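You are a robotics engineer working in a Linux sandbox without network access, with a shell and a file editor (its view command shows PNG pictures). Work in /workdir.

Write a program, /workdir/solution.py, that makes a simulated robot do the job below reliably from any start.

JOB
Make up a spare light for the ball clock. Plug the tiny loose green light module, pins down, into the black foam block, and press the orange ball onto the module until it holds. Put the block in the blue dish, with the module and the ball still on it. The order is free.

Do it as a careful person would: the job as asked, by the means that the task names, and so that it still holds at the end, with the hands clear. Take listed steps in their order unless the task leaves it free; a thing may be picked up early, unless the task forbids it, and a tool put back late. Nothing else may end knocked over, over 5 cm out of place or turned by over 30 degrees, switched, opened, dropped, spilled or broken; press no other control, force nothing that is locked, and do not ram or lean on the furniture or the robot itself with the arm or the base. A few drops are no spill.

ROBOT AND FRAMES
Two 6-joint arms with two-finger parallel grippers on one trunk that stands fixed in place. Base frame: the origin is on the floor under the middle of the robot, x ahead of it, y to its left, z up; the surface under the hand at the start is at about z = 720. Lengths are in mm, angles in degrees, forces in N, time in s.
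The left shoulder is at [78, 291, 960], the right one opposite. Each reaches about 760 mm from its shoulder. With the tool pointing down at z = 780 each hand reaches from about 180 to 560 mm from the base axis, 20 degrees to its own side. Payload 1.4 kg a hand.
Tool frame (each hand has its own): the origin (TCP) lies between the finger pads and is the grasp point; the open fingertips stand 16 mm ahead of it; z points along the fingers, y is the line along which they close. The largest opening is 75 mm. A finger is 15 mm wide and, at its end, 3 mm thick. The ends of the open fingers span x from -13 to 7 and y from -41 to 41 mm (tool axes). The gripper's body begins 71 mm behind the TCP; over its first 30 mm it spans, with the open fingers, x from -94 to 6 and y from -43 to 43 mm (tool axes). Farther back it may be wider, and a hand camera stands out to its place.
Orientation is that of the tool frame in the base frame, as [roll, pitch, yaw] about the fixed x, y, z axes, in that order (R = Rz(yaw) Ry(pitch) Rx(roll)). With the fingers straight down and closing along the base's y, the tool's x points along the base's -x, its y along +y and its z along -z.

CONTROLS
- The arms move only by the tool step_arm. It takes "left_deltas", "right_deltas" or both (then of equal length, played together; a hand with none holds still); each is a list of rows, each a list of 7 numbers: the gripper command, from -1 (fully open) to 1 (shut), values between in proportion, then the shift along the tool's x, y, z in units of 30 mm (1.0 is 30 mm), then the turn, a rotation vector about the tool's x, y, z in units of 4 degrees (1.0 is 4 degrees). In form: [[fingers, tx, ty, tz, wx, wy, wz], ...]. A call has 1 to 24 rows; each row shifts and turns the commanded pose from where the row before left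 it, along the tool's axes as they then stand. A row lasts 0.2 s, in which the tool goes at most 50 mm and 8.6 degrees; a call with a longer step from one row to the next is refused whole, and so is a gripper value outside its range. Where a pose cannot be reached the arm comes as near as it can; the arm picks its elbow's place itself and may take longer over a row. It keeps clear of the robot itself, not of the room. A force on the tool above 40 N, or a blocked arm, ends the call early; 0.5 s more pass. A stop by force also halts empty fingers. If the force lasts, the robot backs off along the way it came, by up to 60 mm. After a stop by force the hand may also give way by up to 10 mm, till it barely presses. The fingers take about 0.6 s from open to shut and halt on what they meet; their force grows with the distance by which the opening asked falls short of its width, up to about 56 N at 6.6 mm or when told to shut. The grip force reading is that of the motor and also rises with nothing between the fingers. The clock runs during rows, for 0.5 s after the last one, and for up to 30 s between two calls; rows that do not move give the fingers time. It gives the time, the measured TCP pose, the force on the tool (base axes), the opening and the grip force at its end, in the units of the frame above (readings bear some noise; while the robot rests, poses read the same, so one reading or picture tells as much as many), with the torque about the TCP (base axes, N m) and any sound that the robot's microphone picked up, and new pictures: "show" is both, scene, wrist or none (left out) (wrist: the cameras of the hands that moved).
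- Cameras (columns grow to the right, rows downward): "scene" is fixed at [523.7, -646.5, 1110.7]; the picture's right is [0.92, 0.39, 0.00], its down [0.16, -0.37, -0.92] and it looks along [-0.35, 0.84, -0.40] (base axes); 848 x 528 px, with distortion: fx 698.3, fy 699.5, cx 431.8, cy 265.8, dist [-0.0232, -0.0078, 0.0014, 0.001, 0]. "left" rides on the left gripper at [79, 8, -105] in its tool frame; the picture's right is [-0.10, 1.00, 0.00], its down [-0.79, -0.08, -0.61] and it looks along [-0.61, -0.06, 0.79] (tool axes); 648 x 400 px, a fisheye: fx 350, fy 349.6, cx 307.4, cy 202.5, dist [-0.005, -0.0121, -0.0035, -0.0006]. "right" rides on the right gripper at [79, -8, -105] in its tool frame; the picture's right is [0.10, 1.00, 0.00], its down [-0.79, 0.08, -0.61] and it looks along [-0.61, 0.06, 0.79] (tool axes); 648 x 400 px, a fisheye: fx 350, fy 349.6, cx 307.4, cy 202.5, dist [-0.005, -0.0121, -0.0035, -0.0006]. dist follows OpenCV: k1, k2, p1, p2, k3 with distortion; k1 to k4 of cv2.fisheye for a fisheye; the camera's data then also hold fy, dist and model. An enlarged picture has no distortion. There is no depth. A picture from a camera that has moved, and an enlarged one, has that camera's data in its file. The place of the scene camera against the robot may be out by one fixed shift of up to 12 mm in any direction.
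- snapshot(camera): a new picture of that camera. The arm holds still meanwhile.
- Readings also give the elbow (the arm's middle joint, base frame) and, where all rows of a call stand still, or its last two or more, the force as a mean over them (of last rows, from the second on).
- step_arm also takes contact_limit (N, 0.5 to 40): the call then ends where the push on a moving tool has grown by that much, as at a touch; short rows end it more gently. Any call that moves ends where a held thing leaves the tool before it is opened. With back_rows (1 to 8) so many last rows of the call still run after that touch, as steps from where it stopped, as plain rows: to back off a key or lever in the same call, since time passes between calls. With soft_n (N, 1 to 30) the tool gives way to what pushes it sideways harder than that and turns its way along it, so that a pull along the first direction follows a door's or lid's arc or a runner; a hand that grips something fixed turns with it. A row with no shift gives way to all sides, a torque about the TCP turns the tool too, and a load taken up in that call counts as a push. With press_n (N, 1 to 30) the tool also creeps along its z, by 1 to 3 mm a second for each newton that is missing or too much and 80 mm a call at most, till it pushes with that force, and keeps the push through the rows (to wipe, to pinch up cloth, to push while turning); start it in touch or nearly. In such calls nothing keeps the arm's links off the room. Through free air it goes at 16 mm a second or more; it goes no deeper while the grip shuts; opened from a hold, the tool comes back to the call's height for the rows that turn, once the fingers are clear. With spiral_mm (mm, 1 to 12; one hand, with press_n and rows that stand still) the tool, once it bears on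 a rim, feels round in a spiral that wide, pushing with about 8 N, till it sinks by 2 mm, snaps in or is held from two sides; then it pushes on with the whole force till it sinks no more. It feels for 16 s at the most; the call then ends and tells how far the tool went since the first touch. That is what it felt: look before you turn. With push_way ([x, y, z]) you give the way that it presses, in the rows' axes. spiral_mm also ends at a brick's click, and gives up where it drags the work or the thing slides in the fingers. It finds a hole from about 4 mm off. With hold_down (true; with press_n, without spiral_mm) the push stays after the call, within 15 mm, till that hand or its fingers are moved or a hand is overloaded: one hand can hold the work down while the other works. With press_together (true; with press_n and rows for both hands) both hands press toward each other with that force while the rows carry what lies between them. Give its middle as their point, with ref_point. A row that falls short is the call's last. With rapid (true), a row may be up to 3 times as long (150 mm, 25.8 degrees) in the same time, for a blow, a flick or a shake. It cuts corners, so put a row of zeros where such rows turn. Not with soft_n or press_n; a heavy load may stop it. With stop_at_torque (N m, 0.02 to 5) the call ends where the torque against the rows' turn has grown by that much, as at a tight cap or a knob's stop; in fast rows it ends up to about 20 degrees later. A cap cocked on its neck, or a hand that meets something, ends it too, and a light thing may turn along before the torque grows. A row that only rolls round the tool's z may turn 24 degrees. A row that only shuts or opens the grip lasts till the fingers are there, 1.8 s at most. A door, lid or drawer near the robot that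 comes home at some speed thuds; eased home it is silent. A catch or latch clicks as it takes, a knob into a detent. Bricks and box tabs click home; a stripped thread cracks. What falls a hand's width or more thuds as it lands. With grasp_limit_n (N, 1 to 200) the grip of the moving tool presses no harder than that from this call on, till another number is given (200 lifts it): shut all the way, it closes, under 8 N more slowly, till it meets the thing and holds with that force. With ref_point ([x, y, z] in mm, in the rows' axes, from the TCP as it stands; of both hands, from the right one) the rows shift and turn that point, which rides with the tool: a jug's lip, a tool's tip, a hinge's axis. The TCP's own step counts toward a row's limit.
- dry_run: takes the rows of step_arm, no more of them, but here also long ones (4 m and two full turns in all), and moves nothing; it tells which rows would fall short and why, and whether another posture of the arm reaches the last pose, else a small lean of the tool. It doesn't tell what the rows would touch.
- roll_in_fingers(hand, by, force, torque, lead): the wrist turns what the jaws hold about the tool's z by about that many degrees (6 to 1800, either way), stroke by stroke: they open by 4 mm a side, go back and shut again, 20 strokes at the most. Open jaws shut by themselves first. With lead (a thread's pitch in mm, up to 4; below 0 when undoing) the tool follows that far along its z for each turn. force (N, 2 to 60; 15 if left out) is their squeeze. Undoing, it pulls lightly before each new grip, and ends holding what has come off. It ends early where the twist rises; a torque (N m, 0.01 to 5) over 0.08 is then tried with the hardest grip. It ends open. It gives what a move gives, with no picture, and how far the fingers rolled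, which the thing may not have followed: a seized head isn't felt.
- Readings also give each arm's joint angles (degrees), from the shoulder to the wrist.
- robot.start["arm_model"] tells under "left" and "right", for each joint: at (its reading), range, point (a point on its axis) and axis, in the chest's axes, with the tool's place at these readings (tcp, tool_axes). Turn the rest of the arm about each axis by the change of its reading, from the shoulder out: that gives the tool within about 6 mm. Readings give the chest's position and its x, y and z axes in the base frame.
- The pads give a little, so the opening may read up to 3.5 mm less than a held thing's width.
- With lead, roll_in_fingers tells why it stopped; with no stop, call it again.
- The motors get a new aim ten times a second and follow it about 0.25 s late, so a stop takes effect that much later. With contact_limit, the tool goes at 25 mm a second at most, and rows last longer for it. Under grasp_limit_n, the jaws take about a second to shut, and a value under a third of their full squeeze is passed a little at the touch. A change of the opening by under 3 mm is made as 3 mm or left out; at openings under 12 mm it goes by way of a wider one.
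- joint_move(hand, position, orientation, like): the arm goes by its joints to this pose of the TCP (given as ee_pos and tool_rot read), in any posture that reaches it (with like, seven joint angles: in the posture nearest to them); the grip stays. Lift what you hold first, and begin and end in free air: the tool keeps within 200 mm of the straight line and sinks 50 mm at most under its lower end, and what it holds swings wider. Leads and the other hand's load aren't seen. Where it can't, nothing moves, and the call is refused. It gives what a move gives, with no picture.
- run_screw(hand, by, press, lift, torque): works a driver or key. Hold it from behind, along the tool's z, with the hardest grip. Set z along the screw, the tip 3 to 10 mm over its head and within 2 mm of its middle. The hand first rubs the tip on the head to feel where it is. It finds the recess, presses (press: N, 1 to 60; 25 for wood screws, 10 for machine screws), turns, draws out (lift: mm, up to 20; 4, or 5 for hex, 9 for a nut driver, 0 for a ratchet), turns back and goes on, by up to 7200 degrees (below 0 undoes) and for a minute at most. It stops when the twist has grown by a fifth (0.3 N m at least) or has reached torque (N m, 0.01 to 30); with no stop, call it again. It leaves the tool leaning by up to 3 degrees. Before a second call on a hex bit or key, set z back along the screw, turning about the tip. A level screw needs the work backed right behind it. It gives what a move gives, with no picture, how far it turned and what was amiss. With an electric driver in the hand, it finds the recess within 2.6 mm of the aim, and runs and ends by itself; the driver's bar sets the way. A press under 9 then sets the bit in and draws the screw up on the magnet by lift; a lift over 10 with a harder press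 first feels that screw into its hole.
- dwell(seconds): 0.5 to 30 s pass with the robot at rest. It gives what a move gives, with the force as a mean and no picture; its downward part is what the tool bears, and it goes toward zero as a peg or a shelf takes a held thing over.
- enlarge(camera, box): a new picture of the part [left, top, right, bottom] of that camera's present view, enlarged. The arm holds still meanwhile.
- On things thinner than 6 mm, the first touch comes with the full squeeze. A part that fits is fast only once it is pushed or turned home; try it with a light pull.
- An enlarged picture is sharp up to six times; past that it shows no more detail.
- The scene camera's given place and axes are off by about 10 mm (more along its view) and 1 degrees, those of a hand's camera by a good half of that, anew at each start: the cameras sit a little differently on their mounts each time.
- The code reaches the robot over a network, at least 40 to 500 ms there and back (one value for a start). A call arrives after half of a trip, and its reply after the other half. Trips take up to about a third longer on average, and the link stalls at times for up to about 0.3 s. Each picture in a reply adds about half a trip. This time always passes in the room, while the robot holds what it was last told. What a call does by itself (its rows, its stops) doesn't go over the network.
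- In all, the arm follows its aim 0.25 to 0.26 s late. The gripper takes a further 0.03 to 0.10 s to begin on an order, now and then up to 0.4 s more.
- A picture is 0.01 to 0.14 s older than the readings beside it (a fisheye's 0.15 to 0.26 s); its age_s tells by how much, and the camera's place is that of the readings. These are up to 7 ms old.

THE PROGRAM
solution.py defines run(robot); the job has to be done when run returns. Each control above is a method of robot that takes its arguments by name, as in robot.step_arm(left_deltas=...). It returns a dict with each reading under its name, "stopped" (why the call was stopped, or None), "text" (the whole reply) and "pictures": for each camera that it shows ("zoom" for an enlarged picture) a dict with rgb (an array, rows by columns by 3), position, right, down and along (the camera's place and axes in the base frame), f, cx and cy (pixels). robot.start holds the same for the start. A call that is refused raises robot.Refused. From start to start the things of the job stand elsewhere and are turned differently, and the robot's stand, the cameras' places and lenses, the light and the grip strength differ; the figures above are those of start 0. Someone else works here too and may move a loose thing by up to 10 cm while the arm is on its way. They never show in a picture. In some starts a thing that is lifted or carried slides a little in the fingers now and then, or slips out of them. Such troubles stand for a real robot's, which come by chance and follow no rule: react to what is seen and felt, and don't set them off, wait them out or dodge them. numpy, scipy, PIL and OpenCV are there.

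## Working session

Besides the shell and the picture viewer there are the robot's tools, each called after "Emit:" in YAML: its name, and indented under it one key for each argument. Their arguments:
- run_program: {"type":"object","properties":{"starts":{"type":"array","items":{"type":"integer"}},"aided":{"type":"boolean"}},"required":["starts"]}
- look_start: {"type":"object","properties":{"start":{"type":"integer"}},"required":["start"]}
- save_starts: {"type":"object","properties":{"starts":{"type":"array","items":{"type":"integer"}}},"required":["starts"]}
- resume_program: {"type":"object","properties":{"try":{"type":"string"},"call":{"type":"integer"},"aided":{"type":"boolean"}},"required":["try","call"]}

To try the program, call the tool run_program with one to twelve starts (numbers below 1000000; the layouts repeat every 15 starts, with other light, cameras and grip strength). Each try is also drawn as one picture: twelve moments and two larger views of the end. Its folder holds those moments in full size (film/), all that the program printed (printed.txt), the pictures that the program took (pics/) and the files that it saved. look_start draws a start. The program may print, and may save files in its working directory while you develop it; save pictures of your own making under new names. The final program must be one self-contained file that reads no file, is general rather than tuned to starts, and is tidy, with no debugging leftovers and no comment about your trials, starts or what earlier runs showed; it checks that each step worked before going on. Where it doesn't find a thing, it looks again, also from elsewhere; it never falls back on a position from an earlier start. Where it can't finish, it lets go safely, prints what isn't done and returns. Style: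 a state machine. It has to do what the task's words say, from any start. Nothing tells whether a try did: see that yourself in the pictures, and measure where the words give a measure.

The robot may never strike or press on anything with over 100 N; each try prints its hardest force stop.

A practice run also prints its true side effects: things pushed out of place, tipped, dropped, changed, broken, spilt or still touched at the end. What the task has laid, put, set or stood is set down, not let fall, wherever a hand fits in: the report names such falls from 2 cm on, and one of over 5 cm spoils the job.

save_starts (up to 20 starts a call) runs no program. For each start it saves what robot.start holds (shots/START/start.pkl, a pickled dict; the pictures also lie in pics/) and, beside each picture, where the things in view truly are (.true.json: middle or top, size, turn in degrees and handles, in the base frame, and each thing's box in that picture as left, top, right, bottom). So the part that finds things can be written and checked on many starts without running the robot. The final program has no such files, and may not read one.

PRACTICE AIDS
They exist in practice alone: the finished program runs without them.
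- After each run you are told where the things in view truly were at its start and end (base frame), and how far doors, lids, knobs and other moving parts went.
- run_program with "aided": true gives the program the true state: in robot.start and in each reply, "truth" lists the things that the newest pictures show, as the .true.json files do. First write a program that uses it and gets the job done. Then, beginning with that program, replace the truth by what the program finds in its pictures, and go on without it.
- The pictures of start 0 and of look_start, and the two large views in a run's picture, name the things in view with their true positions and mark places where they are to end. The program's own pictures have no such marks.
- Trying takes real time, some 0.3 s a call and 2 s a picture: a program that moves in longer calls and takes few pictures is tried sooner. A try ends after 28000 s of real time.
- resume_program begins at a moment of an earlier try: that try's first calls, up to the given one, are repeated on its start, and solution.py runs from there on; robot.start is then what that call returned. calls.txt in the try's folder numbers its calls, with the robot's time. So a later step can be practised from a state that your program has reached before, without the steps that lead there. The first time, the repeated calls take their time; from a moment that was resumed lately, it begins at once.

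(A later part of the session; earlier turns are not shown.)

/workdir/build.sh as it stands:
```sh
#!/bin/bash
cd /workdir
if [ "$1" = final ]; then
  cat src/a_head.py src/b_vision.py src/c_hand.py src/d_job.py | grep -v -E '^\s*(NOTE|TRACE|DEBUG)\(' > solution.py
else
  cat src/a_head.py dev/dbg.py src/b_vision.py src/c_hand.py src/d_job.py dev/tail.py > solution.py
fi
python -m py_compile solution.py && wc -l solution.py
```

```bash
cd /workdir && cat dev/dbg.py dev/tail.py dev/e14.py dev/e15.py exp.sh dev/sub.py; ls runs/056_start229; cat dev/tr.sh dev/mont.py
```

```text
np.set_printoptions(precision=1,suppress=True,linewidth=200)
_N=[0]; _F=[]; _T={}; _O=open('trace.txt','w',buffering=1)
def NOTE(*a): print(*a,file=_O)
def DEBUG(v,th,outline,pose,sup):
    im=cv2.cvtColor((255*(v.rgb/255.)**.7).astype('u1'),cv2.COLOR_RGB2BGR)
    uv=v.project(pose(outline(pose.inverse()(v.pose.at))).mean(1))
    for p,s in zip(uv,v.shows(uv)):
        if np.abs(p).max()<5000: cv2.circle(im,(int(p[0]*16),int(p[1]*16)),28,(255,0,255) if s else (0,255,255),-1,cv2.LINE_AA,4)
    _N[0]+=1; _F.append((cv2.imencode('.png',v.rgb)[1],v.pose.at,v.pose.axes,v.focal,v.middle,cv2.imencode('.png',v.clear.astype('u1'))[1],th.name,pose.at,pose.axes,sup)); cv2.imwrite(f'fit_{_N[0]:03d}.jpg',im)
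    NOTE(f'   fit{_N[0]} {th.name} sup {sup:.2f} at {pose.at} yaw {pose.yaw:.1f} tilt {pose.tilt:.1f}')
def TRUE(r):
    for o in r.get('truth') or []:
        if o['centre'][0]<690 and o['name'] in ('black foam block','light module from the foam block','ping pong ball','blue dish'):
            s=(o['centre'],o.get('yaw'),o.get('tilt'))
            if _T.get(o['name'])!=s: NOTE('      TRUE',o['name'][:12],*s,o.get('foot_top_z'))
            _T[o['name']]=s
def TRACE(h,rows,options):
    r=h.reply
    extra={k:v for k,v in r.items() if not k.startswith(('left_','right_','chest','truth','pict','text','time','stopped')) and 'joints allow' not in k}
    NOTE(f" {h.name[0]} t{r['time']} n{len(list(rows.values())[0])} at{h.pose.at} lead{h.command.at-h.pose.at} rot{turn_vector(h.command.axes@h.read_pose.axes.T)@turn(h.facing(h.pose.at)*UP)} Fz{h.reading('wrist_force')[2]} w{h.opening} g{h.reading('gripper_force')}",options or '',r['stopped'] or '',extra or '')
    TRUE(r)
_run=run
def run(robot):
    for s in ('left','right','scene'):
        if s not in robot.start['pictures']: robot.start['pictures'][s]=robot.snapshot(camera=s)['pictures'][s]
    TRUE(robot.start)
    try: _run(robot)
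    finally:
        import pickle; pickle.dump(_F,open('fits.pkl','wb'))
def run(robot):
    J=Job(robot); h=J.hand=J.hands[0]
    h.open_to(45); h.back_off(70); h.park(LOOKOUTS[0]); h.calibrate()
    v=h.snapshot(); hits=spot(v,MODULE); print([(round(s,2),p[0].at,p[0].yaw) for s,p in hits])
    J.places[MODULE]=Pose([389,59,723],turn(131*UP))
    def save(n,v): cv2.imwrite(n+'.png',cv2.cvtColor(v.rgb,cv2.COLOR_RGB2BGR))
    save('u0',h.zoom(J.places[MODULE].at,27)); save('u1',J.cameras[2].zoom(J.places[MODULE].at,27))
    for k,gap in enumerate((90,45,20)):
        h.move(J.grasp_pose(MODULE,0)@Pose([0,0,-gap]))
        hits=spot(h.snapshot(),MODULE); print([(round(s,2),p[0].at,p[0].yaw) for s,p in hits])
        if hits: J.places[MODULE]=Pose([*hits[0][1][0].at[:2],723],turn(hits[0][1][0].yaw*UP))
        save(f'u{k+2}',h.zoom(J.places[MODULE].at,27))
class J2(Job):
    done=0
    def bring_part(self):
        s=super().bring_part()
        if self.held is MODULE and s is State.PRESS_PART and self.done<3:
            self.done+=1; self.setbacks-=1
            g=np.random.default_rng(int(abs(self.robot.start['left_ee_pos'][0])*10)+self.done)
            r,a,y=g.uniform(20,42),g.uniform(0,360),g.uniform(-60,60)
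            if self.done==3: r=g.uniform(0,3)
            NOTE('slant DROP %.0f %.0f %.0f'%(r,a,y))
            t=self.over_seat(turn(a*UP)[:,0]*r+14*UP); h=self.hand
            y=wrap(h.heading(t)+y-h.facing(t.at),180)+h.facing(t.at)-h.heading(t)
            t=t.moved(0,y*UP); h.move(t); h.settle(t,2,3); h.open_to(27); h.shut(15); TRUE(h.robot.snapshot(camera=h.name))
            raise Setback('dropped')
        return s
def run(robot): J2(robot).run()
#!/bin/bash
cd /workdir; cat src/a_head.py dev/dbg.py src/b_vision.py src/c_hand.py src/d_job.py "$@" dev/tail.py > solution.py; python -m py_compile solution.py
def sub(path,old,new):
    s=open(path).read(); assert s.count(old)==1,(path,old,s.count(old)); open(path,'w').write(s.replace(old,new))
a,b,c,d='src/a_head.py','src/b_vision.py','src/c_hand.py','src/d_job.py'
calls.txt
film
film.png
fit_001.jpg
fit_002.jpg
fit_003.jpg
fit_004.jpg
fit_005.jpg
fit_006.jpg
fit_007.jpg
fit_008.jpg
fit_009.jpg
fit_010.jpg
fit_011.jpg
fit_012.jpg
fit_013.jpg
fit_014.jpg
fit_015.jpg
fit_016.jpg
fit_017.jpg
fit_018.jpg
fit_019.jpg
fit_020.jpg
fit_021.jpg
fit_022.jpg
fit_023.jpg
fit_024.jpg
fit_025.jpg
fit_026.jpg
fit_027.jpg
fit_028.jpg
fit_029.jpg
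fit_030.jpg
fit_031.jpg
fit_032.jpg
fit_033.jpg
fit_034.jpg
fit_035.jpg
fit_036.jpg
fit_037.jpg
fit_038.jpg
fit_039.jpg
fit_040.jpg
fit_041.jpg
fit_042.jpg
fit_043.jpg
fit_044.jpg
fit_045.jpg
fit_046.jpg
fit_047.jpg
fit_048.jpg
fit_049.jpg
fit_050.jpg
fit_051.jpg
fit_052.jpg
fit_053.jpg
fit_054.jpg
fit_055.jpg
fit_056.jpg
fit_057.jpg
fit_058.jpg
fit_059.jpg
fit_060.jpg
fit_061.jpg
fit_062.jpg
fit_063.jpg
fit_064.jpg
fit_065.jpg
fit_066.jpg
fit_067.jpg
fit_068.jpg
fit_069.jpg
fit_070.jpg
fit_071.jpg
fit_072.jpg
fit_073.jpg
fit_074.jpg
fit_075.jpg
fit_076.jpg
fit_077.jpg
fit_078.jpg
fit_079.jpg
fit_080.jpg
fit_081.jpg
fit_082.jpg
fit_083.jpg
fit_084.jpg
fit_085.jpg
fit_086.jpg
fit_087.jpg
fit_088.jpg
fit_089.jpg
fit_090.jpg
fit_091.jpg
fit_092.jpg
fit_093.jpg
fit_094.jpg
fit_095.jpg
fit_096.jpg
fit_097.jpg
fit_098.jpg
fit_099.jpg
fit_100.jpg
fit_101.jpg
fit_102.jpg
fit_103.jpg
fit_104.jpg
fit_105.jpg
fit_106.jpg
fit_107.jpg
fit_108.jpg
fit_109.jpg
fit_110.jpg
fit_111.jpg
fit_112.jpg
fit_113.jpg
fit_114.jpg
fit_115.jpg
fit_116.jpg
fit_117.jpg
fit_118.jpg
fit_119.jpg
fit_120.jpg
fit_121.jpg
fit_122.jpg
fit_123.jpg
fit_124.jpg
fit_125.jpg
fit_126.jpg
fit_127.jpg
fit_128.jpg
fit_129.jpg
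fit_130.jpg
fit_131.jpg
fit_132.jpg
fit_133.jpg
fit_134.jpg
fit_135.jpg
fit_136.jpg
fit_137.jpg
fit_138.jpg
fit_139.jpg
fit_140.jpg
fit_141.jpg
fit_142.jpg
fit_143.jpg
fit_144.jpg
fit_145.jpg
fit_146.jpg
fit_147.jpg
fit_148.jpg
fit_149.jpg
fit_150.jpg
fit_151.jpg
fit_152.jpg
fit_153.jpg
fit_154.jpg
fit_155.jpg
fit_156.jpg
fit_157.jpg
fit_158.jpg
fit_159.jpg
fit_160.jpg
fit_161.jpg
fit_162.jpg
fit_163.jpg
fit_164.jpg
fit_165.jpg
fit_166.jpg
fit_167.jpg
fit_168.jpg
fit_169.jpg
fit_170.jpg
fit_171.jpg
fit_172.jpg
fit_173.jpg
fit_174.jpg
fit_175.jpg
fit_176.jpg
fit_177.jpg
fit_178.jpg
fit_179.jpg
fit_180.jpg
fit_181.jpg
fit_182.jpg
fit_183.jpg
fit_184.jpg
fit_185.jpg
fit_186.jpg
fit_187.jpg
fit_188.jpg
fit_189.jpg
fit_190.jpg
fit_191.jpg
fit_192.jpg
fit_193.jpg
fit_194.jpg
fit_195.jpg
fit_196.jpg
fit_197.jpg
fit_198.jpg
fit_199.jpg
fit_200.jpg
fit_201.jpg
fit_202.jpg
fit_203.jpg
fit_204.jpg
fit_205.jpg
fit_206.jpg
fit_207.jpg
fit_208.jpg
fit_209.jpg
fit_210.jpg
fit_211.jpg
fit_212.jpg
fit_213.jpg
fit_214.jpg
fit_215.jpg
fit_216.jpg
fit_217.jpg
fit_218.jpg
fit_219.jpg
fit_220.jpg
fit_221.jpg
fit_222.jpg
fit_223.jpg
fit_224.jpg
fit_225.jpg
fit_226.jpg
fit_227.jpg
fit_228.jpg
fit_229.jpg
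fit_230.jpg
fit_231.jpg
fit_232.jpg
fit_233.jpg
fit_234.jpg
fit_235.jpg
fit_236.jpg
fit_237.jpg
fit_238.jpg
fit_239.jpg
fit_240.jpg
fit_241.jpg
fit_242.jpg
fit_243.jpg
fit_244.jpg
fit_245.jpg
fit_246.jpg
fit_247.jpg
fit_248.jpg
fit_249.jpg
fit_250.jpg
fit_251.jpg
fit_252.jpg
fit_253.jpg
fit_254.jpg
fit_255.jpg
fit_256.jpg
fit_257.jpg
fit_258.jpg
fit_259.jpg
fit_260.jpg
fit_261.jpg
fit_262.jpg
fit_263.jpg
fit_264.jpg
fit_265.jpg
fits.pkl
pics
printed.txt
solution.py
trace.txt
#!/bin/bash
# usage: tr.sh run from to
sed -n "$2,$3p" /workdir/runs/$1/trace.txt | sed -E 's/ rot\[[^]]*\]//; s/lead\[[^]]*\]//; s/\.0\b//g; s/array//g; s/\[7[0-9]+, 7[0-9]+\]$//; s/ Fz[-0-9.]+//; s/TRUE //; s/light module/mod/; s/black foam b/foam/; s/foam block/foam/' | tr -s ' ' | cut -c1-${4:-110}
import sys
from PIL import Image, ImageDraw
out,cols,w=sys.argv[1],int(sys.argv[2]),int(sys.argv[3])
fs=sys.argv[4:]
ims=[Image.open(f).convert('RGB') for f in fs]
h=int(w*0.625) if any(i.size[0]!=i.size[1] for i in ims) else w
M=Image.new('RGB',(w*cols,h*((len(ims)+cols-1)//cols)))
for i,(im,f) in enumerate(zip(ims,fs)):
    s=min(w/im.size[0],h/im.size[1])
    im=im.resize((int(im.size[0]*s),int(im.size[1]*s)),Image.LANCZOS)
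    p=f.split('/')
    ImageDraw.Draw(im).text((3,3),(p[-3][-10:]+' ' if len(p)>2 else '')+p[-1],fill=(255,255,0))
    M.paste(im,((i%cols)*w,(i//cols)*h))
M.save(out)
```

```bash
cd /workdir && cp -r src src_v4 && ./build.sh final && grep -n -E "NOTE|TRACE|DEBUG|truth" solution.py; python -m pyflakes solution.py 2>&1 | head
```

```text
1123 solution.py
python3.13: No module named pyflakes
```

Emit:
run_program:
  starts: [300,301,302,303,304,305,306,307,308,309,310,311]

```text
start 300: the program ran to its end; ended at 225 s after 298 calls; force stops 0; side effects: none; picture: runs/057_start300/film.png
truly, at the start (base frame, mm): black foam block middle [396.0, 63.0, 724.0], turned -21.0 degrees; light module from the foam block middle [271.0, 194.0, 724.0], turned 134.0 degrees; blue dish middle [351.0, -160.0, 731.0], turned -145.0 degrees; ping pong ball middle [480.0, -40.0, 740.0], turned -90.0 degrees; tester contact slider middle [497.0, 278.0, 745.0], slid to -0.0 (shut 0.0, open 12.0); cell tester middle [515.0, 310.0, 733.0], turned -90.0 degrees; green carrier board middle [545.0, -355.0, 757.0], turned -86.0 degrees; offcut tin middle [635.0, -245.0, 761.0], turned -84.0 degrees; alkaline cell middle [468.0, 440.0, 729.0], turned -90.0 degrees; alkaline cell middle [488.0, 440.0, 729.0], turned -90.0 degrees; rechargeable cell middle [508.0, 440.0, 729.0], turned -90.0 degrees; small cell tray middle [500.0, 440.0, 726.0], turned -90.0 degrees; rechargeable cell middle [528.0, 440.0, 729.0], turned -90.0 degrees; white jumper wire middle [705.0, -13.0, 756.0]; blue jumper wire middle [702.0, -9.0, 753.0]; yellow jumper wire middle [701.0, -6.0, 749.0]
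truly, at the end (base frame, mm): black foam block middle [354.0, -160.0, 726.0], turned -47.0 degrees; light module from the foam block middle [354.0, -160.0, 734.0], turned 134.0 degrees; blue dish middle [351.0, -160.0, 731.0], turned -145.0 degrees; ping pong ball middle [354.0, -160.0, 753.0], turned -96.0 degrees; tester contact slider middle [497.0, 278.0, 745.0], slid to -0.0 (shut 0.0, open 12.0); alkaline cell middle [468.0, 440.0, 729.0], turned -90.0 degrees; alkaline cell middle [488.0, 440.0, 729.0], turned -90.0 degrees; cell tester middle [515.0, 310.0, 733.0], turned -90.0 degrees; green carrier board middle [545.0, -355.0, 757.0], turned -86.0 degrees; small cell tray middle [500.0, 440.0, 726.0], turned -90.0 degrees; rechargeable cell middle [508.0, 440.0, 729.0], turned -90.0 degrees; rechargeable cell middle [528.0, 440.0, 729.0], turned -90.0 degrees; offcut tin middle [635.0, -245.0, 761.0], turned -84.0 degrees; sponge middle [500.0, 555.0, 736.0]
truly, parts that move: tester contact slider slides from 0 (shut) to 12 (open) mm: -0 at the start, -0 to -0 on the way, -0 at the end
The spare light stands in the dish.

start 301: the program ran to its end; ended at 337 s after 354 calls; force stops 0; side effects: none; picture: runs/057_start301/film.png
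truly, at the start (base frame, mm): black foam block middle [475.0, 58.0, 724.0], turned -63.0 degrees; light module from the foam block middle [339.0, 164.0, 724.0], turned 78.0 degrees; blue dish middle [329.0, -182.0, 731.0], turned -127.0 degrees; ping pong ball middle [530.0, -40.0, 740.0], turned -90.0 degrees; tester contact slider middle [547.0, 278.0, 745.0], slid to -0.0 (shut 0.0, open 12.0); green carrier board middle [595.0, -355.0, 757.0], turned -86.0 degrees; cell tester middle [565.0, 310.0, 733.0], turned -90.0 degrees; offcut tin middle [685.0, -245.0, 761.0], turned -84.0 degrees; alkaline cell middle [518.0, 440.0, 729.0], turned -90.0 degrees; alkaline cell middle [538.0, 440.0, 729.0], turned -90.0 degrees; soldering iron middle [690.0, -465.0, 787.0], turned 0.0 degrees
truly, at the end (base frame, mm): black foam block middle [329.0, -183.0, 726.0], turned -103.0 degrees; light module from the foam block middle [329.0, -183.0, 734.0], turned 77.0 degrees; blue dish middle [329.0, -182.0, 731.0], turned -127.0 degrees; ping pong ball middle [329.0, -183.0, 753.0], turned -96.0 degrees; alkaline cell middle [518.0, 440.0, 729.0], turned -90.0 degrees; tester contact slider middle [547.0, 278.0, 745.0], slid to -0.0 (shut 0.0, open 12.0); alkaline cell middle [538.0, 440.0, 729.0], turned -90.0 degrees; cell tester middle [565.0, 310.0, 733.0], turned -90.0 degrees; green carrier board middle [595.0, -355.0, 757.0], turned -86.0 degrees; small cell tray middle [550.0, 440.0, 726.0], turned -90.0 degrees; rechargeable cell middle [558.0, 440.0, 729.0], turned -90.0 degrees; rechargeable cell middle [578.0, 440.0, 729.0], turned -90.0 degrees
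truly, parts that move: tester contact slider slides from 0 (shut) to 12 (open) mm: -0 at the start, -0 to -0 on the way, -0 at the end
The spare light stands in the dish.

start 302: the program ran to its end; ended at 473 s after 437 calls; force stops 0; side effects: none; picture: runs/057_start302/film.png
truly, at the start (base frame, mm): black foam block middle [430.0, 14.0, 724.0], turned 63.0 degrees; light module from the foam block middle [372.0, 194.0, 724.0], turned 170.0 degrees; blue dish middle [243.0, -95.0, 731.0], turned 16.0 degrees; tester contact slider middle [497.0, 229.0, 745.0], slid to -0.0 (shut 0.0, open 12.0); ping pong ball middle [480.0, -90.0, 740.0], turned -90.0 degrees; cell tester middle [515.0, 260.0, 733.0], turned -90.0 degrees; alkaline cell middle [468.0, 390.0, 729.0], turned -90.0 degrees; green carrier board middle [545.0, -405.0, 757.0], turned -86.0 degrees; alkaline cell middle [488.0, 390.0, 729.0], turned -90.0 degrees; offcut tin middle [635.0, -295.0, 761.0], turned -84.0 degrees; small cell tray middle [500.0, 390.0, 726.0], turned -90.0 degrees; rechargeable cell middle [508.0, 390.0, 729.0], turned -90.0 degrees; rechargeable cell middle [528.0, 390.0, 729.0], turned -90.0 degrees; sponge middle [500.0, 505.0, 736.0]; brass wool pot middle [665.0, -435.0, 763.0], turned -90.0 degrees; barrel power plug middle [764.0, -216.0, 801.0], turned -158.0 degrees
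truly, at the end (base frame, mm): black foam block middle [242.0, -96.0, 726.0], turned 59.0 degrees; light module from the foam block middle [242.0, -96.0, 734.0], turned 59.0 degrees; blue dish middle [243.0, -95.0, 731.0], turned 16.0 degrees; ping pong ball middle [242.0, -96.0, 753.0], turned -67.0 degrees; alkaline cell middle [468.0, 390.0, 729.0], turned -90.0 degrees; alkaline cell middle [488.0, 390.0, 729.0], turned -90.0 degrees; tester contact slider middle [497.0, 229.0, 745.0], slid to -0.0 (shut 0.0, open 12.0); small cell tray middle [500.0, 390.0, 726.0], turned -90.0 degrees; rechargeable cell middle [508.0, 390.0, 729.0], turned -90.0 degrees; cell tester middle [515.0, 260.0, 733.0], turned -90.0 degrees; rechargeable cell middle [528.0, 390.0, 729.0], turned -90.0 degrees; sponge middle [500.0, 505.0, 736.0]; green carrier board middle [545.0, -405.0, 757.0], turned -86.0 degrees; offcut tin middle [635.0, -295.0, 761.0], turned -84.0 degrees; red flat cell tub middle [480.0, 605.0, 745.0], turned -90.0 degrees
truly, parts that move: tester contact slider slides from 0 (shut) to 12 (open) mm: -0 at the start, -0 to -0 on the way, -0 at the end; third right parts cabinet drawer slides from 0 (shut) to 125 (open) mm: 0 at the start, 0 to 0 on the way, 0 at the end; second right parts cabinet drawer slides from 0 (shut) to 125 (open) mm: 0 at the start, 0 to 0 on the way, 0 at the end; bottom right parts cabinet drawer slides from 0 (shut) to 125 (open) mm: 0 at the start, 0 to 0 on the way, 0 at the end
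PULL_PART: the light module does not go home
The spare light stands in the dish.

start 303: the program ran to its end; ended at 304 s after 307 calls; force stops 0; side effects: none; picture: runs/057_start303/film.png
truly, at the start (base frame, mm): black foam block middle [461.0, -111.0, 724.0], turned -136.0 degrees; light module from the foam block middle [327.0, 45.0, 724.0], turned 171.0 degrees; blue dish middle [245.0, -114.0, 731.0], turned -172.0 degrees; green carrier board middle [595.0, -405.0, 757.0], turned -86.0 degrees; ping pong ball middle [530.0, -90.0, 740.0], turned -90.0 degrees; tester contact slider middle [547.0, 228.0, 745.0], slid to -0.0 (shut 0.0, open 12.0); offcut tin middle [685.0, -295.0, 761.0], turned -84.0 degrees; cell tester middle [565.0, 260.0, 733.0], turned -90.0 degrees; soldering iron middle [690.0, -515.0, 787.0], turned 0.0 degrees; brass wool pot middle [715.0, -435.0, 763.0], turned -90.0 degrees; alkaline cell middle [518.0, 390.0, 729.0], turned -90.0 degrees; iron rest middle [700.0, -515.0, 775.0], turned -90.0 degrees; alkaline cell middle [538.0, 390.0, 729.0], turned -90.0 degrees; soldering iron cord middle [589.0, -636.0, 760.0]; small cell tray middle [550.0, 390.0, 726.0], turned -90.0 degrees; rechargeable cell middle [558.0, 390.0, 729.0], turned -90.0 degrees
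truly, at the end (base frame, mm): black foam block middle [244.0, -116.0, 726.0], turned -115.0 degrees; light module from the foam block middle [244.0, -116.0, 734.0], turned 65.0 degrees; blue dish middle [245.0, -114.0, 731.0], turned -172.0 degrees; ping pong ball middle [244.0, -116.0, 753.0], turned -69.0 degrees; alkaline cell middle [518.0, 390.0, 729.0], turned -90.0 degrees; alkaline cell middle [538.0, 390.0, 729.0], turned -90.0 degrees; tester contact slider middle [547.0, 228.0, 745.0], slid to -0.0 (shut 0.0, open 12.0); small cell tray middle [550.0, 390.0, 726.0], turned -90.0 degrees; rechargeable cell middle [558.0, 390.0, 729.0], turned -90.0 degrees; cell tester middle [565.0, 260.0, 733.0], turned -90.0 degrees; rechargeable cell middle [578.0, 390.0, 729.0], turned -90.0 degrees; sponge middle [550.0, 505.0, 736.0]; green carrier board middle [595.0, -405.0, 757.0], turned -86.0 degrees
truly, parts that move: tester contact slider slides from 0 (shut) to 12 (open) mm: -0 at the start, -0 to -0 on the way, -0 at the end
The spare light stands in the dish.

start 304: the program ran to its end; ended at 274 s after 338 calls; force stops 0; side effects: none; picture: runs/057_start304/film.png
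truly, at the start (base frame, mm): black foam block middle [473.0, 59.0, 724.0], turned 124.0 degrees; light module from the foam block middle [363.0, 260.0, 724.0], turned 121.0 degrees; blue dish middle [320.0, -106.0, 731.0], turned -98.0 degrees; tester contact slider middle [497.0, 279.0, 745.0], slid to -0.0 (shut 0.0, open 12.0); ping pong ball middle [480.0, -40.0, 740.0], turned -90.0 degrees; cell tester middle [515.0, 310.0, 733.0], turned -90.0 degrees; alkaline cell middle [468.0, 440.0, 729.0], turned -90.0 degrees; alkaline cell middle [488.0, 440.0, 729.0], turned -90.0 degrees; rechargeable cell middle [508.0, 440.0, 729.0], turned -90.0 degrees; small cell tray middle [500.0, 440.0, 726.0], turned -90.0 degrees; rechargeable cell middle [528.0, 440.0, 729.0], turned -90.0 degrees; green carrier board middle [545.0, -355.0, 757.0], turned -86.0 degrees; offcut tin middle [635.0, -245.0, 761.0], turned -84.0 degrees; sleeve offcut middle [635.0, -245.0, 757.0], turned -84.0 degrees; sleeve offcut middle [648.0, -250.0, 757.0], turned -70.0 degrees; white jumper wire middle [705.0, -13.0, 756.0]
truly, at the end (base frame, mm): black foam block middle [320.0, -108.0, 726.0], turned 95.0 degrees; light module from the foam block middle [320.0, -108.0, 734.0], turned 95.0 degrees; blue dish middle [320.0, -106.0, 731.0], turned -98.0 degrees; ping pong ball middle [320.0, -108.0, 753.0], turned -85.0 degrees; tester contact slider middle [497.0, 279.0, 745.0], slid to -0.0 (shut 0.0, open 12.0); alkaline cell middle [468.0, 440.0, 729.0], turned -90.0 degrees; alkaline cell middle [488.0, 440.0, 729.0], turned -90.0 degrees; cell tester middle [515.0, 310.0, 733.0], turned -90.0 degrees; small cell tray middle [500.0, 440.0, 726.0], turned -90.0 degrees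; rechargeable cell middle [508.0, 440.0, 729.0], turned -90.0 degrees; green carrier board middle [545.0, -355.0, 757.0], turned -86.0 degrees; rechargeable cell middle [528.0, 440.0, 729.0], turned -90.0 degrees; offcut tin middle [635.0, -245.0, 761.0], turned -84.0 degrees; sleeve offcut middle [635.0, -245.0, 757.0], turned -84.0 degrees; sponge middle [500.0, 555.0, 736.0]; sleeve offcut middle [648.0, -250.0, 757.0], turned -70.0 degrees
truly, parts that move: tester contact slider slides from 0 (shut) to 12 (open) mm: -0 at the start, -0 to -0 on the way, -0 at the end; third right parts cabinet drawer slides from 0 (shut) to 125 (open) mm: 0 at the start, 0 to 0 on the way, 0 at the end; bottom right parts cabinet drawer slides from 0 (shut) to 125 (open) mm: 0 at the start, 0 to 0 on the way, 0 at the end
The spare light stands in the dish.

start 305: the program ran to its end; ended at 258 s after 374 calls; force stops 0; side effects: none; picture: runs/057_start305/film.png
truly, at the start (base frame, mm): black foam block middle [508.0, 105.0, 724.0], turned 102.0 degrees; light module from the foam block middle [395.0, 76.0, 724.0], turned -48.0 degrees; blue dish middle [457.0, -146.0, 731.0], turned 121.0 degrees; tester contact slider middle [597.0, 278.0, 745.0], slid to -0.0 (shut 0.0, open 12.0); ping pong ball middle [580.0, -40.0, 740.0], turned -90.0 degrees; cell tester middle [615.0, 310.0, 733.0], turned -90.0 degrees; alkaline cell middle [568.0, 440.0, 729.0], turned -90.0 degrees; alkaline cell middle [588.0, 440.0, 729.0], turned -90.0 degrees; small cell tray middle [600.0, 440.0, 726.0], turned -90.0 degrees; rechargeable cell middle [608.0, 440.0, 729.0], turned -90.0 degrees; rechargeable cell middle [628.0, 440.0, 729.0], turned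 -90.0 degrees
truly, at the end (base frame, mm): black foam block middle [459.0, -147.0, 726.0], turned 57.0 degrees; light module from the foam block middle [459.0, -147.0, 734.0], turned -123.0 degrees; blue dish middle [457.0, -146.0, 731.0], turned 121.0 degrees; ping pong ball middle [459.0, -147.0, 753.0], turned -95.0 degrees; alkaline cell middle [568.0, 440.0, 729.0], turned -90.0 degrees; tester contact slider middle [597.0, 278.0, 745.0], slid to -0.0 (shut 0.0, open 12.0); alkaline cell middle [588.0, 440.0, 729.0], turned -90.0 degrees
truly, parts that move: tester contact slider slides from 0 (shut) to 12 (open) mm: -0 at the start, -0 to -0 on the way, -0 at the end; black binding post turns from 0 (shut) to 270 (open) degrees: -0 at the start, -0 to -0 on the way, -0 at the end
The spare light stands in the dish.

start 306: the program ran to its end; ended at 307 s after 324 calls; force stops 0; side effects: none; picture: runs/057_start306/film.png
truly, at the start (base frame, mm): black foam block middle [473.0, 29.0, 724.0], turned -87.0 degrees; light module from the foam block middle [364.0, 250.0, 724.0], turned -90.0 degrees; blue dish middle [326.0, -244.0, 731.0], turned -180.0 degrees; ping pong ball middle [530.0, -40.0, 740.0], turned -90.0 degrees; tester contact slider middle [547.0, 278.0, 745.0], slid to -0.0 (shut 0.0, open 12.0); cell tester middle [565.0, 310.0, 733.0], turned -90.0 degrees; green carrier board middle [595.0, -355.0, 757.0], turned -86.0 degrees; offcut tin middle [685.0, -245.0, 761.0], turned -84.0 degrees; alkaline cell middle [518.0, 440.0, 729.0], turned -90.0 degrees; alkaline cell middle [538.0, 440.0, 729.0], turned -90.0 degrees; small cell tray middle [550.0, 440.0, 726.0], turned -90.0 degrees; rechargeable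 cell middle [558.0, 440.0, 729.0], turned -90.0 degrees; rechargeable cell middle [578.0, 440.0, 729.0], turned -90.0 degrees; red timekeeper module middle [782.0, -72.0, 734.0], turned -104.0 degrees; brass wool pot middle [715.0, -385.0, 763.0], turned -90.0 degrees
truly, at the end (base frame, mm): black foam block middle [325.0, -244.0, 726.0], turned -136.0 degrees; light module from the foam block middle [325.0, -244.0, 734.0], turned -136.0 degrees; blue dish middle [326.0, -244.0, 731.0], turned -180.0 degrees; ping pong ball middle [325.0, -244.0, 753.0], turned -107.0 degrees; alkaline cell middle [518.0, 440.0, 729.0], turned -90.0 degrees; tester contact slider middle [547.0, 278.0, 745.0], slid to -0.0 (shut 0.0, open 12.0); alkaline cell middle [538.0, 440.0, 729.0], turned -90.0 degrees; green carrier board middle [595.0, -355.0, 757.0], turned -86.0 degrees; cell tester middle [565.0, 310.0, 733.0], turned -90.0 degrees; small cell tray middle [550.0, 440.0, 726.0], turned -90.0 degrees; rechargeable cell middle [558.0, 440.0, 729.0], turned -90.0 degrees; rechargeable cell middle [578.0, 440.0, 729.0], turned -90.0 degrees
truly, parts that move: tester contact slider slides from 0 (shut) to 12 (open) mm: -0 at the start, -0 to -0 on the way, -0 at the end
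The spare light stands in the dish.

start 307: the program ran to its end; ended at 291 s after 312 calls; force stops 0; side effects: none; picture: runs/057_start307/film.png
truly, at the start (base frame, mm): black foam block middle [410.0, -49.0, 724.0], turned 163.0 degrees; light module from the foam block middle [316.0, 189.0, 724.0], turned -94.0 degrees; blue dish middle [284.0, -76.0, 731.0], turned -145.0 degrees; tester contact slider middle [497.0, 279.0, 745.0], slid to -0.0 (shut 0.0, open 12.0); ping pong ball middle [480.0, -40.0, 740.0], turned -90.0 degrees; cell tester middle [515.0, 310.0, 733.0], turned -90.0 degrees; alkaline cell middle [468.0, 440.0, 729.0], turned -90.0 degrees; alkaline cell middle [488.0, 440.0, 729.0], turned -90.0 degrees; rechargeable cell middle [508.0, 440.0, 729.0], turned -90.0 degrees; small cell tray middle [500.0, 440.0, 726.0], turned -90.0 degrees; green carrier board middle [545.0, -355.0, 757.0], turned -86.0 degrees; rechargeable cell middle [528.0, 440.0, 729.0], turned -90.0 degrees; offcut tin middle [635.0, -245.0, 761.0], turned -84.0 degrees; top right parts cabinet drawer middle [765.0, 365.0, 968.0], slid to 0.0 (shut 0.0, open 125.0)
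truly, at the end (base frame, mm): black foam block middle [286.0, -78.0, 726.0], turned 175.0 degrees; light module from the foam block middle [286.0, -78.0, 734.0], turned -4.0 degrees; blue dish middle [284.0, -76.0, 731.0], turned -145.0 degrees; ping pong ball middle [286.0, -78.0, 753.0], turned -77.0 degrees; tester contact slider middle [497.0, 279.0, 745.0], slid to -0.0 (shut 0.0, open 12.0); alkaline cell middle [468.0, 440.0, 729.0], turned -90.0 degrees; alkaline cell middle [488.0, 440.0, 729.0], turned -90.0 degrees; cell tester middle [515.0, 310.0, 733.0], turned -90.0 degrees; green carrier board middle [545.0, -355.0, 757.0], turned -86.0 degrees; small cell tray middle [500.0, 440.0, 726.0], turned -90.0 degrees; rechargeable cell middle [508.0, 440.0, 729.0], turned -90.0 degrees; rechargeable cell middle [528.0, 440.0, 729.0], turned -90.0 degrees; offcut tin middle [635.0, -245.0, 761.0], turned -84.0 degrees; sponge middle [500.0, 555.0, 736.0]
truly, parts that move: tester contact slider slides from 0 (shut) to 12 (open) mm: -0 at the start, -0 to -0 on the way, -0 at the end; top right parts cabinet drawer slides from 0 (shut) to 125 (open) mm: 0 at the start, 0 to 0 on the way, 0 at the end
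The spare light stands in the dish.

start 308: the program ran to its end; ended at 285 s after 386 calls; force stops 0; side effects: none; picture: runs/057_start308/film.png
truly, at the start (base frame, mm): black foam block middle [455.0, 63.0, 724.0], turned -36.0 degrees; light module from the foam block middle [388.0, 216.0, 724.0], turned -98.0 degrees; blue dish middle [429.0, -92.0, 731.0], turned -97.0 degrees; tester contact slider middle [547.0, 329.0, 745.0], slid to -0.0 (shut 0.0, open 12.0); cell tester middle [565.0, 360.0, 733.0], turned -90.0 degrees; ping pong ball middle [530.0, 10.0, 740.0], turned -90.0 degrees; alkaline cell middle [518.0, 490.0, 729.0], turned -90.0 degrees; alkaline cell middle [538.0, 490.0, 729.0], turned -90.0 degrees; small cell tray middle [550.0, 490.0, 726.0], turned -90.0 degrees; rechargeable cell middle [558.0, 490.0, 729.0], turned -90.0 degrees; rechargeable cell middle [578.0, 490.0, 729.0], turned -90.0 degrees; green carrier board middle [595.0, -305.0, 757.0], turned -86.0 degrees
truly, at the end (base frame, mm): black foam block middle [432.0, -90.0, 726.0], turned -70.0 degrees; light module from the foam block middle [432.0, -90.0, 734.0], turned -70.0 degrees; blue dish middle [429.0, -92.0, 731.0], turned -97.0 degrees; ping pong ball middle [432.0, -90.0, 753.0], turned -126.0 degrees; tester contact slider middle [547.0, 329.0, 745.0], slid to -0.0 (shut 0.0, open 12.0); green carrier board middle [595.0, -305.0, 757.0], turned -86.0 degrees; alkaline cell middle [518.0, 490.0, 729.0], turned -90.0 degrees; cell tester middle [565.0, 360.0, 733.0], turned -90.0 degrees; alkaline cell middle [538.0, 490.0, 729.0], turned -90.0 degrees; small cell tray middle [550.0, 490.0, 726.0], turned -90.0 degrees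; rechargeable cell middle [558.0, 490.0, 729.0], turned -90.0 degrees
truly, parts that move: tester contact slider slides from 0 (shut) to 12 (open) mm: -0 at the start, -0 to -0 on the way, -0 at the end
The spare light stands in the dish.

start 309: the program ran to its end; ended at 327 s after 339 calls; force stops 0; side effects: none; picture: runs/057_start309/film.png
truly, at the start (base frame, mm): black foam block middle [473.0, -2.0, 724.0], turned 37.0 degrees; light module from the foam block middle [336.0, 193.0, 724.0], turned -36.0 degrees; blue dish middle [372.0, -262.0, 731.0], turned 118.0 degrees; ping pong ball middle [530.0, -90.0, 740.0], turned -90.0 degrees; tester contact slider middle [547.0, 228.0, 745.0], slid to -0.0 (shut 0.0, open 12.0); green carrier board middle [595.0, -405.0, 757.0], turned -86.0 degrees; cell tester middle [565.0, 260.0, 733.0], turned -90.0 degrees; sleeve offcut middle [672.0, -290.0, 757.0], turned -98.0 degrees; offcut tin middle [685.0, -295.0, 761.0], turned -84.0 degrees; alkaline cell middle [518.0, 390.0, 729.0], turned -90.0 degrees; alkaline cell middle [538.0, 390.0, 729.0], turned -90.0 degrees; small cell tray middle [550.0, 390.0, 726.0], turned -90.0 degrees; rechargeable cell middle [558.0, 390.0, 729.0], turned -90.0 degrees; rechargeable cell middle [578.0, 390.0, 729.0], turned -90.0 degrees
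truly, at the end (base frame, mm): black foam block middle [371.0, -263.0, 726.0], turned 1.0 degrees; light module from the foam block middle [371.0, -263.0, 734.0], turned 1.0 degrees; blue dish middle [372.0, -262.0, 731.0], turned 118.0 degrees; ping pong ball middle [371.0, -263.0, 753.0], turned -107.0 degrees; alkaline cell middle [518.0, 390.0, 729.0], turned -90.0 degrees; alkaline cell middle [538.0, 390.0, 729.0], turned -90.0 degrees; tester contact slider middle [547.0, 228.0, 745.0], slid to -0.0 (shut 0.0, open 12.0); small cell tray middle [550.0, 390.0, 726.0], turned -90.0 degrees; rechargeable cell middle [558.0, 390.0, 729.0], turned -90.0 degrees; cell tester middle [565.0, 260.0, 733.0], turned -90.0 degrees; rechargeable cell middle [578.0, 390.0, 729.0], turned -90.0 degrees; green carrier board middle [595.0, -405.0, 757.0], turned -86.0 degrees; sponge middle [550.0, 505.0, 736.0]
truly, parts that move: tester contact slider slides from 0 (shut) to 12 (open) mm: -0 at the start, -0 to -0 on the way, -0 at the end
The spare light stands in the dish.

start 310: the program ran to its end; ended at 325 s after 417 calls; force stops 0; side effects: none; picture: runs/057_start310/film.png
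truly, at the start (base frame, mm): black foam block middle [523.0, 127.0, 724.0], turned -55.0 degrees; light module from the foam block middle [389.0, 146.0, 724.0], turned -15.0 degrees; blue dish middle [362.0, 25.0, 731.0], turned 68.0 degrees; ping pong ball middle [580.0, 10.0, 740.0], turned -90.0 degrees; tester contact slider middle [597.0, 329.0, 745.0], slid to -0.0 (shut 0.0, open 12.0)
truly, at the end (base frame, mm): black foam block middle [361.0, 27.0, 726.0], turned -62.0 degrees; light module from the foam block middle [361.0, 27.0, 734.0], turned -62.0 degrees; blue dish middle [362.0, 25.0, 731.0], turned 68.0 degrees; ping pong ball middle [361.0, 27.0, 753.0], turned -71.0 degrees; tester contact slider middle [597.0, 329.0, 745.0], slid to -0.0 (shut 0.0, open 12.0); green carrier board middle [645.0, -305.0, 757.0], turned -86.0 degrees; alkaline cell middle [568.0, 490.0, 729.0], turned -90.0 degrees
truly, parts that move: tester contact slider slides from 0 (shut) to 12 (open) mm: -0 at the start, -0 to -0 on the way, -0 at the end; black binding post turns from 0 (shut) to 270 (open) degrees: -0 at the start, -0 to -0 on the way, -0 at the end
The spare light stands in the dish.

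start 311: the program ran to its end; ended at 206 s after 277 calls; force stops 0; side effects: none; picture: runs/057_start311/film.png
truly, at the start (base frame, mm): black foam block middle [436.0, 113.0, 724.0], turned 2.0 degrees; light module from the foam block middle [337.0, 232.0, 724.0], turned -139.0 degrees; blue dish middle [374.0, -150.0, 731.0], turned 38.0 degrees; ping pong ball middle [480.0, 10.0, 740.0], turned -90.0 degrees; tester contact slider middle [497.0, 328.0, 745.0], slid to -0.0 (shut 0.0, open 12.0); cell tester middle [515.0, 360.0, 733.0], turned -90.0 degrees; green carrier board middle [545.0, -305.0, 757.0], turned -86.0 degrees; sleeve offcut middle [622.0, -190.0, 757.0], turned -98.0 degrees; offcut tin middle [635.0, -195.0, 761.0], turned -84.0 degrees; sleeve offcut middle [635.0, -195.0, 757.0], turned -84.0 degrees; alkaline cell middle [468.0, 490.0, 729.0], turned -90.0 degrees; alkaline cell middle [488.0, 490.0, 729.0], turned -90.0 degrees; rechargeable cell middle [508.0, 490.0, 729.0], turned -90.0 degrees; small cell tray middle [500.0, 490.0, 726.0], turned -90.0 degrees; rechargeable cell middle [528.0, 490.0, 729.0], turned -90.0 degrees; brass wool pot middle [665.0, -335.0, 763.0], turned -90.0 degrees
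truly, at the end (base frame, mm): black foam block middle [378.0, -148.0, 726.0], turned -23.0 degrees; light module from the foam block middle [378.0, -148.0, 734.0], turned 157.0 degrees; blue dish middle [374.0, -150.0, 731.0], turned 38.0 degrees; ping pong ball middle [378.0, -148.0, 753.0], turned -104.0 degrees; tester contact slider middle [497.0, 328.0, 745.0], slid to -0.0 (shut 0.0, open 12.0); green carrier board middle [545.0, -305.0, 757.0], turned -86.0 degrees; alkaline cell middle [468.0, 490.0, 729.0], turned -90.0 degrees; cell tester middle [515.0, 360.0, 733.0], turned -90.0 degrees; alkaline cell middle [488.0, 490.0, 729.0], turned -90.0 degrees; small cell tray middle [500.0, 490.0, 726.0], turned -90.0 degrees; sleeve offcut middle [622.0, -190.0, 757.0], turned -98.0 degrees; rechargeable cell middle [508.0, 490.0, 729.0], turned -90.0 degrees; offcut tin middle [635.0, -195.0, 761.0], turned -84.0 degrees; sleeve offcut middle [635.0, -195.0, 757.0], turned -84.0 degrees; rechargeable cell middle [528.0, 490.0, 729.0], turned -90.0 degrees; soldering iron middle [640.0, -415.0, 787.0], turned 0.0 degrees
truly, parts that move: tester contact slider slides from 0 (shut) to 12 (open) mm: -0 at the start, -0 to -0 on the way, -0 at the end
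The spare light stands in the dish.
```

View /workdir/runs/057_start302/film.png

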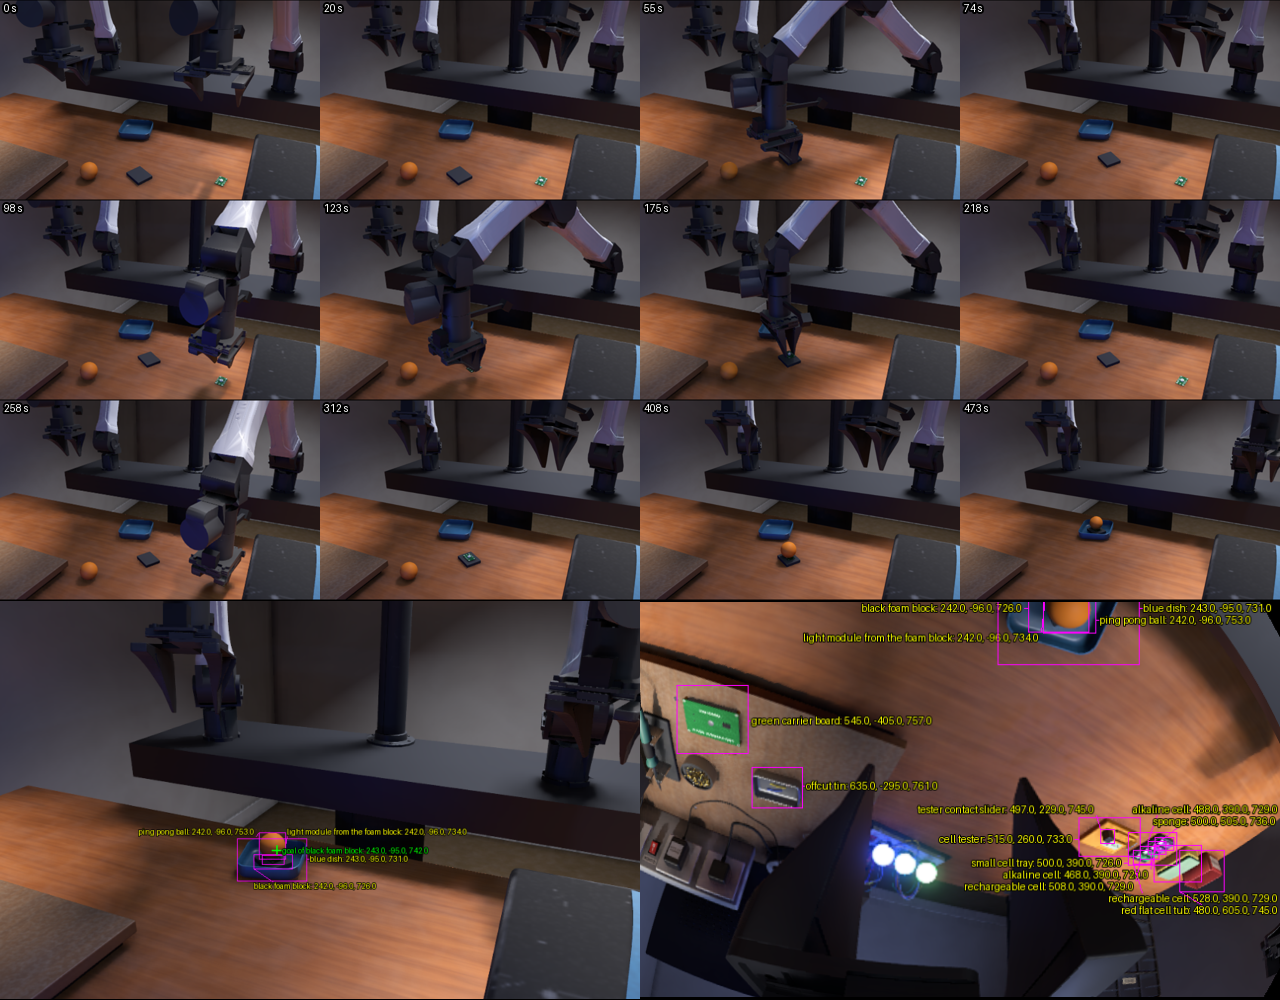

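```bash
cd /workdir && cp solution.py dev/final_v4.py && grep -n -E "STATE|DROP" runs/056_start229/trace.txt | head -40; cat runs/056_start229/printed.txt | uniq -c
```

```text
5:STATE SURVEY
25:STATE FETCH_FOAM
58:STATE SURVEY
75:STATE PICK_PART
95:STATE BRING_PART
115:slant DROP 25 192 11
127:STATE RECOVER
129:STATE PUT_BACK
132:STATE SURVEY
150:STATE FETCH_FOAM
186:STATE SURVEY
203:STATE PICK_PART
221:STATE BRING_PART
232:STATE RECOVER
235:STATE PUT_BACK
238:STATE SURVEY
284:STATE RECOVER
286:STATE PUT_BACK
287:STATE SURVEY
333:STATE RECOVER
335:STATE PUT_BACK
336:STATE SURVEY
382:STATE RECOVER
384:STATE PUT_BACK
385:STATE SURVEY
431:STATE RECOVER
433:STATE PUT_BACK
434:STATE SURVEY
480:STATE RECOVER
482:STATE PUT_BACK
483:STATE SURVEY
529:STATE RECOVER
531:STATE PUT_BACK
532:STATE SURVEY
579:STATE RECOVER
581:STATE PUT_BACK
582:STATE SURVEY
628:STATE RECOVER
630:STATE PUT_BACK
631:STATE SURVEY
      1 BRING_PART: dropped
      1 BRING_PART: stopped in row 4 (left hand): the held thing left the tool; the commanded pose is now the measured one
     12 SURVEY: the light module is nowhere in sight
      1 Not done: the module is not plugged into the foam block; the ball is not on the module; the block is not in the dish.
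```

```bash
cd /workdir && dev/tr.sh 056_start229 203 262 170; grep -n "" runs/056_start229/calls.txt | sed -n '1,3p'; grep -n -i "left the\|stopped" runs/056_start229/calls.txt | head
```

```text
STATE PICK_PART
 r t219.2 n6 at[ 218.2 -328.6 949.3] w38 g0 
 r t220.1 n0 at[ 216. -329.8 949.6] w38 g0 
slant 0
 l t223.5 n11 at[294.3 16.9 826.5] w38 g0 
 fit31 mod sup 1.00 at [294.6 5.2 723.7] yaw 115.9 tilt 0.6
slant 0
 l t226.4 n3 at[297.1 5.9 785.5] w38 g0.1 
 fit32 mod sup 1.00 at [295. 5.3 723.4] yaw 115.8 tilt 0.3
 l t229.4 n3 at[296.1 6.5 784.1] w31.2 g0.1 
 l t231.9 n8 at[294.1 6.1 750.2] w31.2 g0.1 
 fit33 mod sup 1.00 at [294.5 5.6 723.5] yaw 116 tilt 0.2
 l t234.6 n3 at[293.8 6.3 742.6] w31.2 g0.1 
 l t236 n2 at[293.8 7.4 737.1] w31.2 g0.1 
 l t238.8 n5 at[293.3 6.9 736.8] w19.2 g13.1 {'grasp_limit_n': 15} 
 mod [300, 15, 724] 117 0 
 fit34 mod sup 1.00 at [294. 5.5 723.1] yaw -64.1 tilt 0.1
hold [-1.6 0. 13.7] [ 0.1 179.6 -0.3]
STATE BRING_PART
 l t241.9 n7 at[292.8 8.4 760.5] w19.2 g12.6 
 mod [299, 16, 747] 117 1 
 fit35 mod sup 0.95 at [293.3 7.3 747.1] yaw -64 tilt 0.8
hold [-1.4 0. 13.3] [ 0. 179.8 -0.4]
 fit36 foam sup 0.16 at [314.6 6.5 729.7] yaw 113.8 tilt 0
pull None
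 l t244.9 n3 at[292.9 8.6 771.1] w19.2 g12.8 
 mod [299, 16, 758] 117 1 
 l t247.5 n4 at[295.9 -22.5 775.5] w0 g0.1 stopped in row 4 (left hand): the held thing left the tool; the commanded pose is now the measured one 
 mod [289, 16, 724] -66 175 
STATE RECOVER
 l t250.5 n10 at[295.8 -22.4 775.4] w0 g0.1 
 mod [290, 14, 724] -65 162 
STATE PUT_BACK
 l t252.2 n3 at[295.7 -22.6 775.5] w38 g0.1 
 l t254.7 n8 at[296.4 -21.7 842.6] w38 g0 
STATE SURVEY
 l t257.7 n10 at[290.7 179.3 980. ] w38 g0.1 
 l t258.6 n0 at[290.3 178.9 979.7] w38 g0 
 r t260.7 n6 at[ 287.5 -180.2 979.3] w38 g0.1 
 r t261.6 n0 at[ 287.6 -180.6 979.3] w38 g0.1 
locate foam [('l', ([344.1, 14.8]), 0.98), ('l', ([721. , -35.9]), 0.5), ('l', ([ 665.1, -323.2]), 0.44), ('r', ([334.8, 30.4]), 0.97), ('r', ([670.8, -64.8]), 0.47), ('s
 fit37 foam sup 1.00 at [339.6 22.6 727.8] yaw 112.9 tilt 0.5
found foam left [339.7 22.5 728. ]
locate mod [('l', ([ 658.9, -312.4]), 0.68), ('l', ([529.9, 313.3]), 0.72), ('l', ([289.6, 5.4]), 0.73), ('l', ([529.7, 329.8]), 0.69), ('r', ([274., -2.]), 0.99), ('r', 
 fit38 mod sup 0.26 at [271.2 -7.3 736.9] yaw 113.8 tilt 5.4
 fit39 mod sup 0.37 at [258.1 -5. 717.7] yaw 157.4 tilt 1
 fit40 mod sup 0.38 at [ 568.2 -311.6 736.4] yaw 0.5 tilt 6
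 fit41 mod sup 0.20 at [289.5 4.9 716.6] yaw 113.9 tilt 1.1
locate ball [('l', ([472.5, -44.1]), 0.97), ('r', ([467.3, -42.9]), 0.97), ('s', ([434.1, -58.3]), 0.48)]
 fit42 ball sup 1.00 at [468.2 -42.1 726.5] yaw -3.9 tilt 0
found ball right [477.4 -36. 740. ]
locate dish [('l', ([ 315.7, -112.1]), 0.97), ('r', ([ 312.8, -111.9]), 1), ('s', ([ 299.3, -123.5]), 0.95)]
 fit43 dish sup 1.00 at [ 318.3 -107.9 723.1] yaw -5.4 tilt 2.9
found dish right [335.8 -91.2 742. ]
 l t274.8 n7 at[378.6 240.3 950. ] w38 g0 
 l t275.7 n0 at[378.6 240.3 950. ] w38 g0.1 
 r t278.1 n7 at[ 376.6 -239.9 949.9] w38 g0 
 r t279 n0 at[ 376.8 -240.3 949.9] w38 g0 
locate mod [('l', ([531.7, 317.3]), 0.78), ('l', ([288.7, 6.9]), 0.73), ('l', ([ 684.4, -393.1]), 0.57), ('l', ([ 651.3, -329.6]), 0.56), ('r', ([273.7, 25.5]), 0.72), ('
 fit44 mod sup 0.26 at [532.4 323.3 723.9] yaw 88.8 tilt 3.5
1:1 0.1 s dry_run
2:2 2.0 s step_arm
3:3 3.0 s joint_move
```

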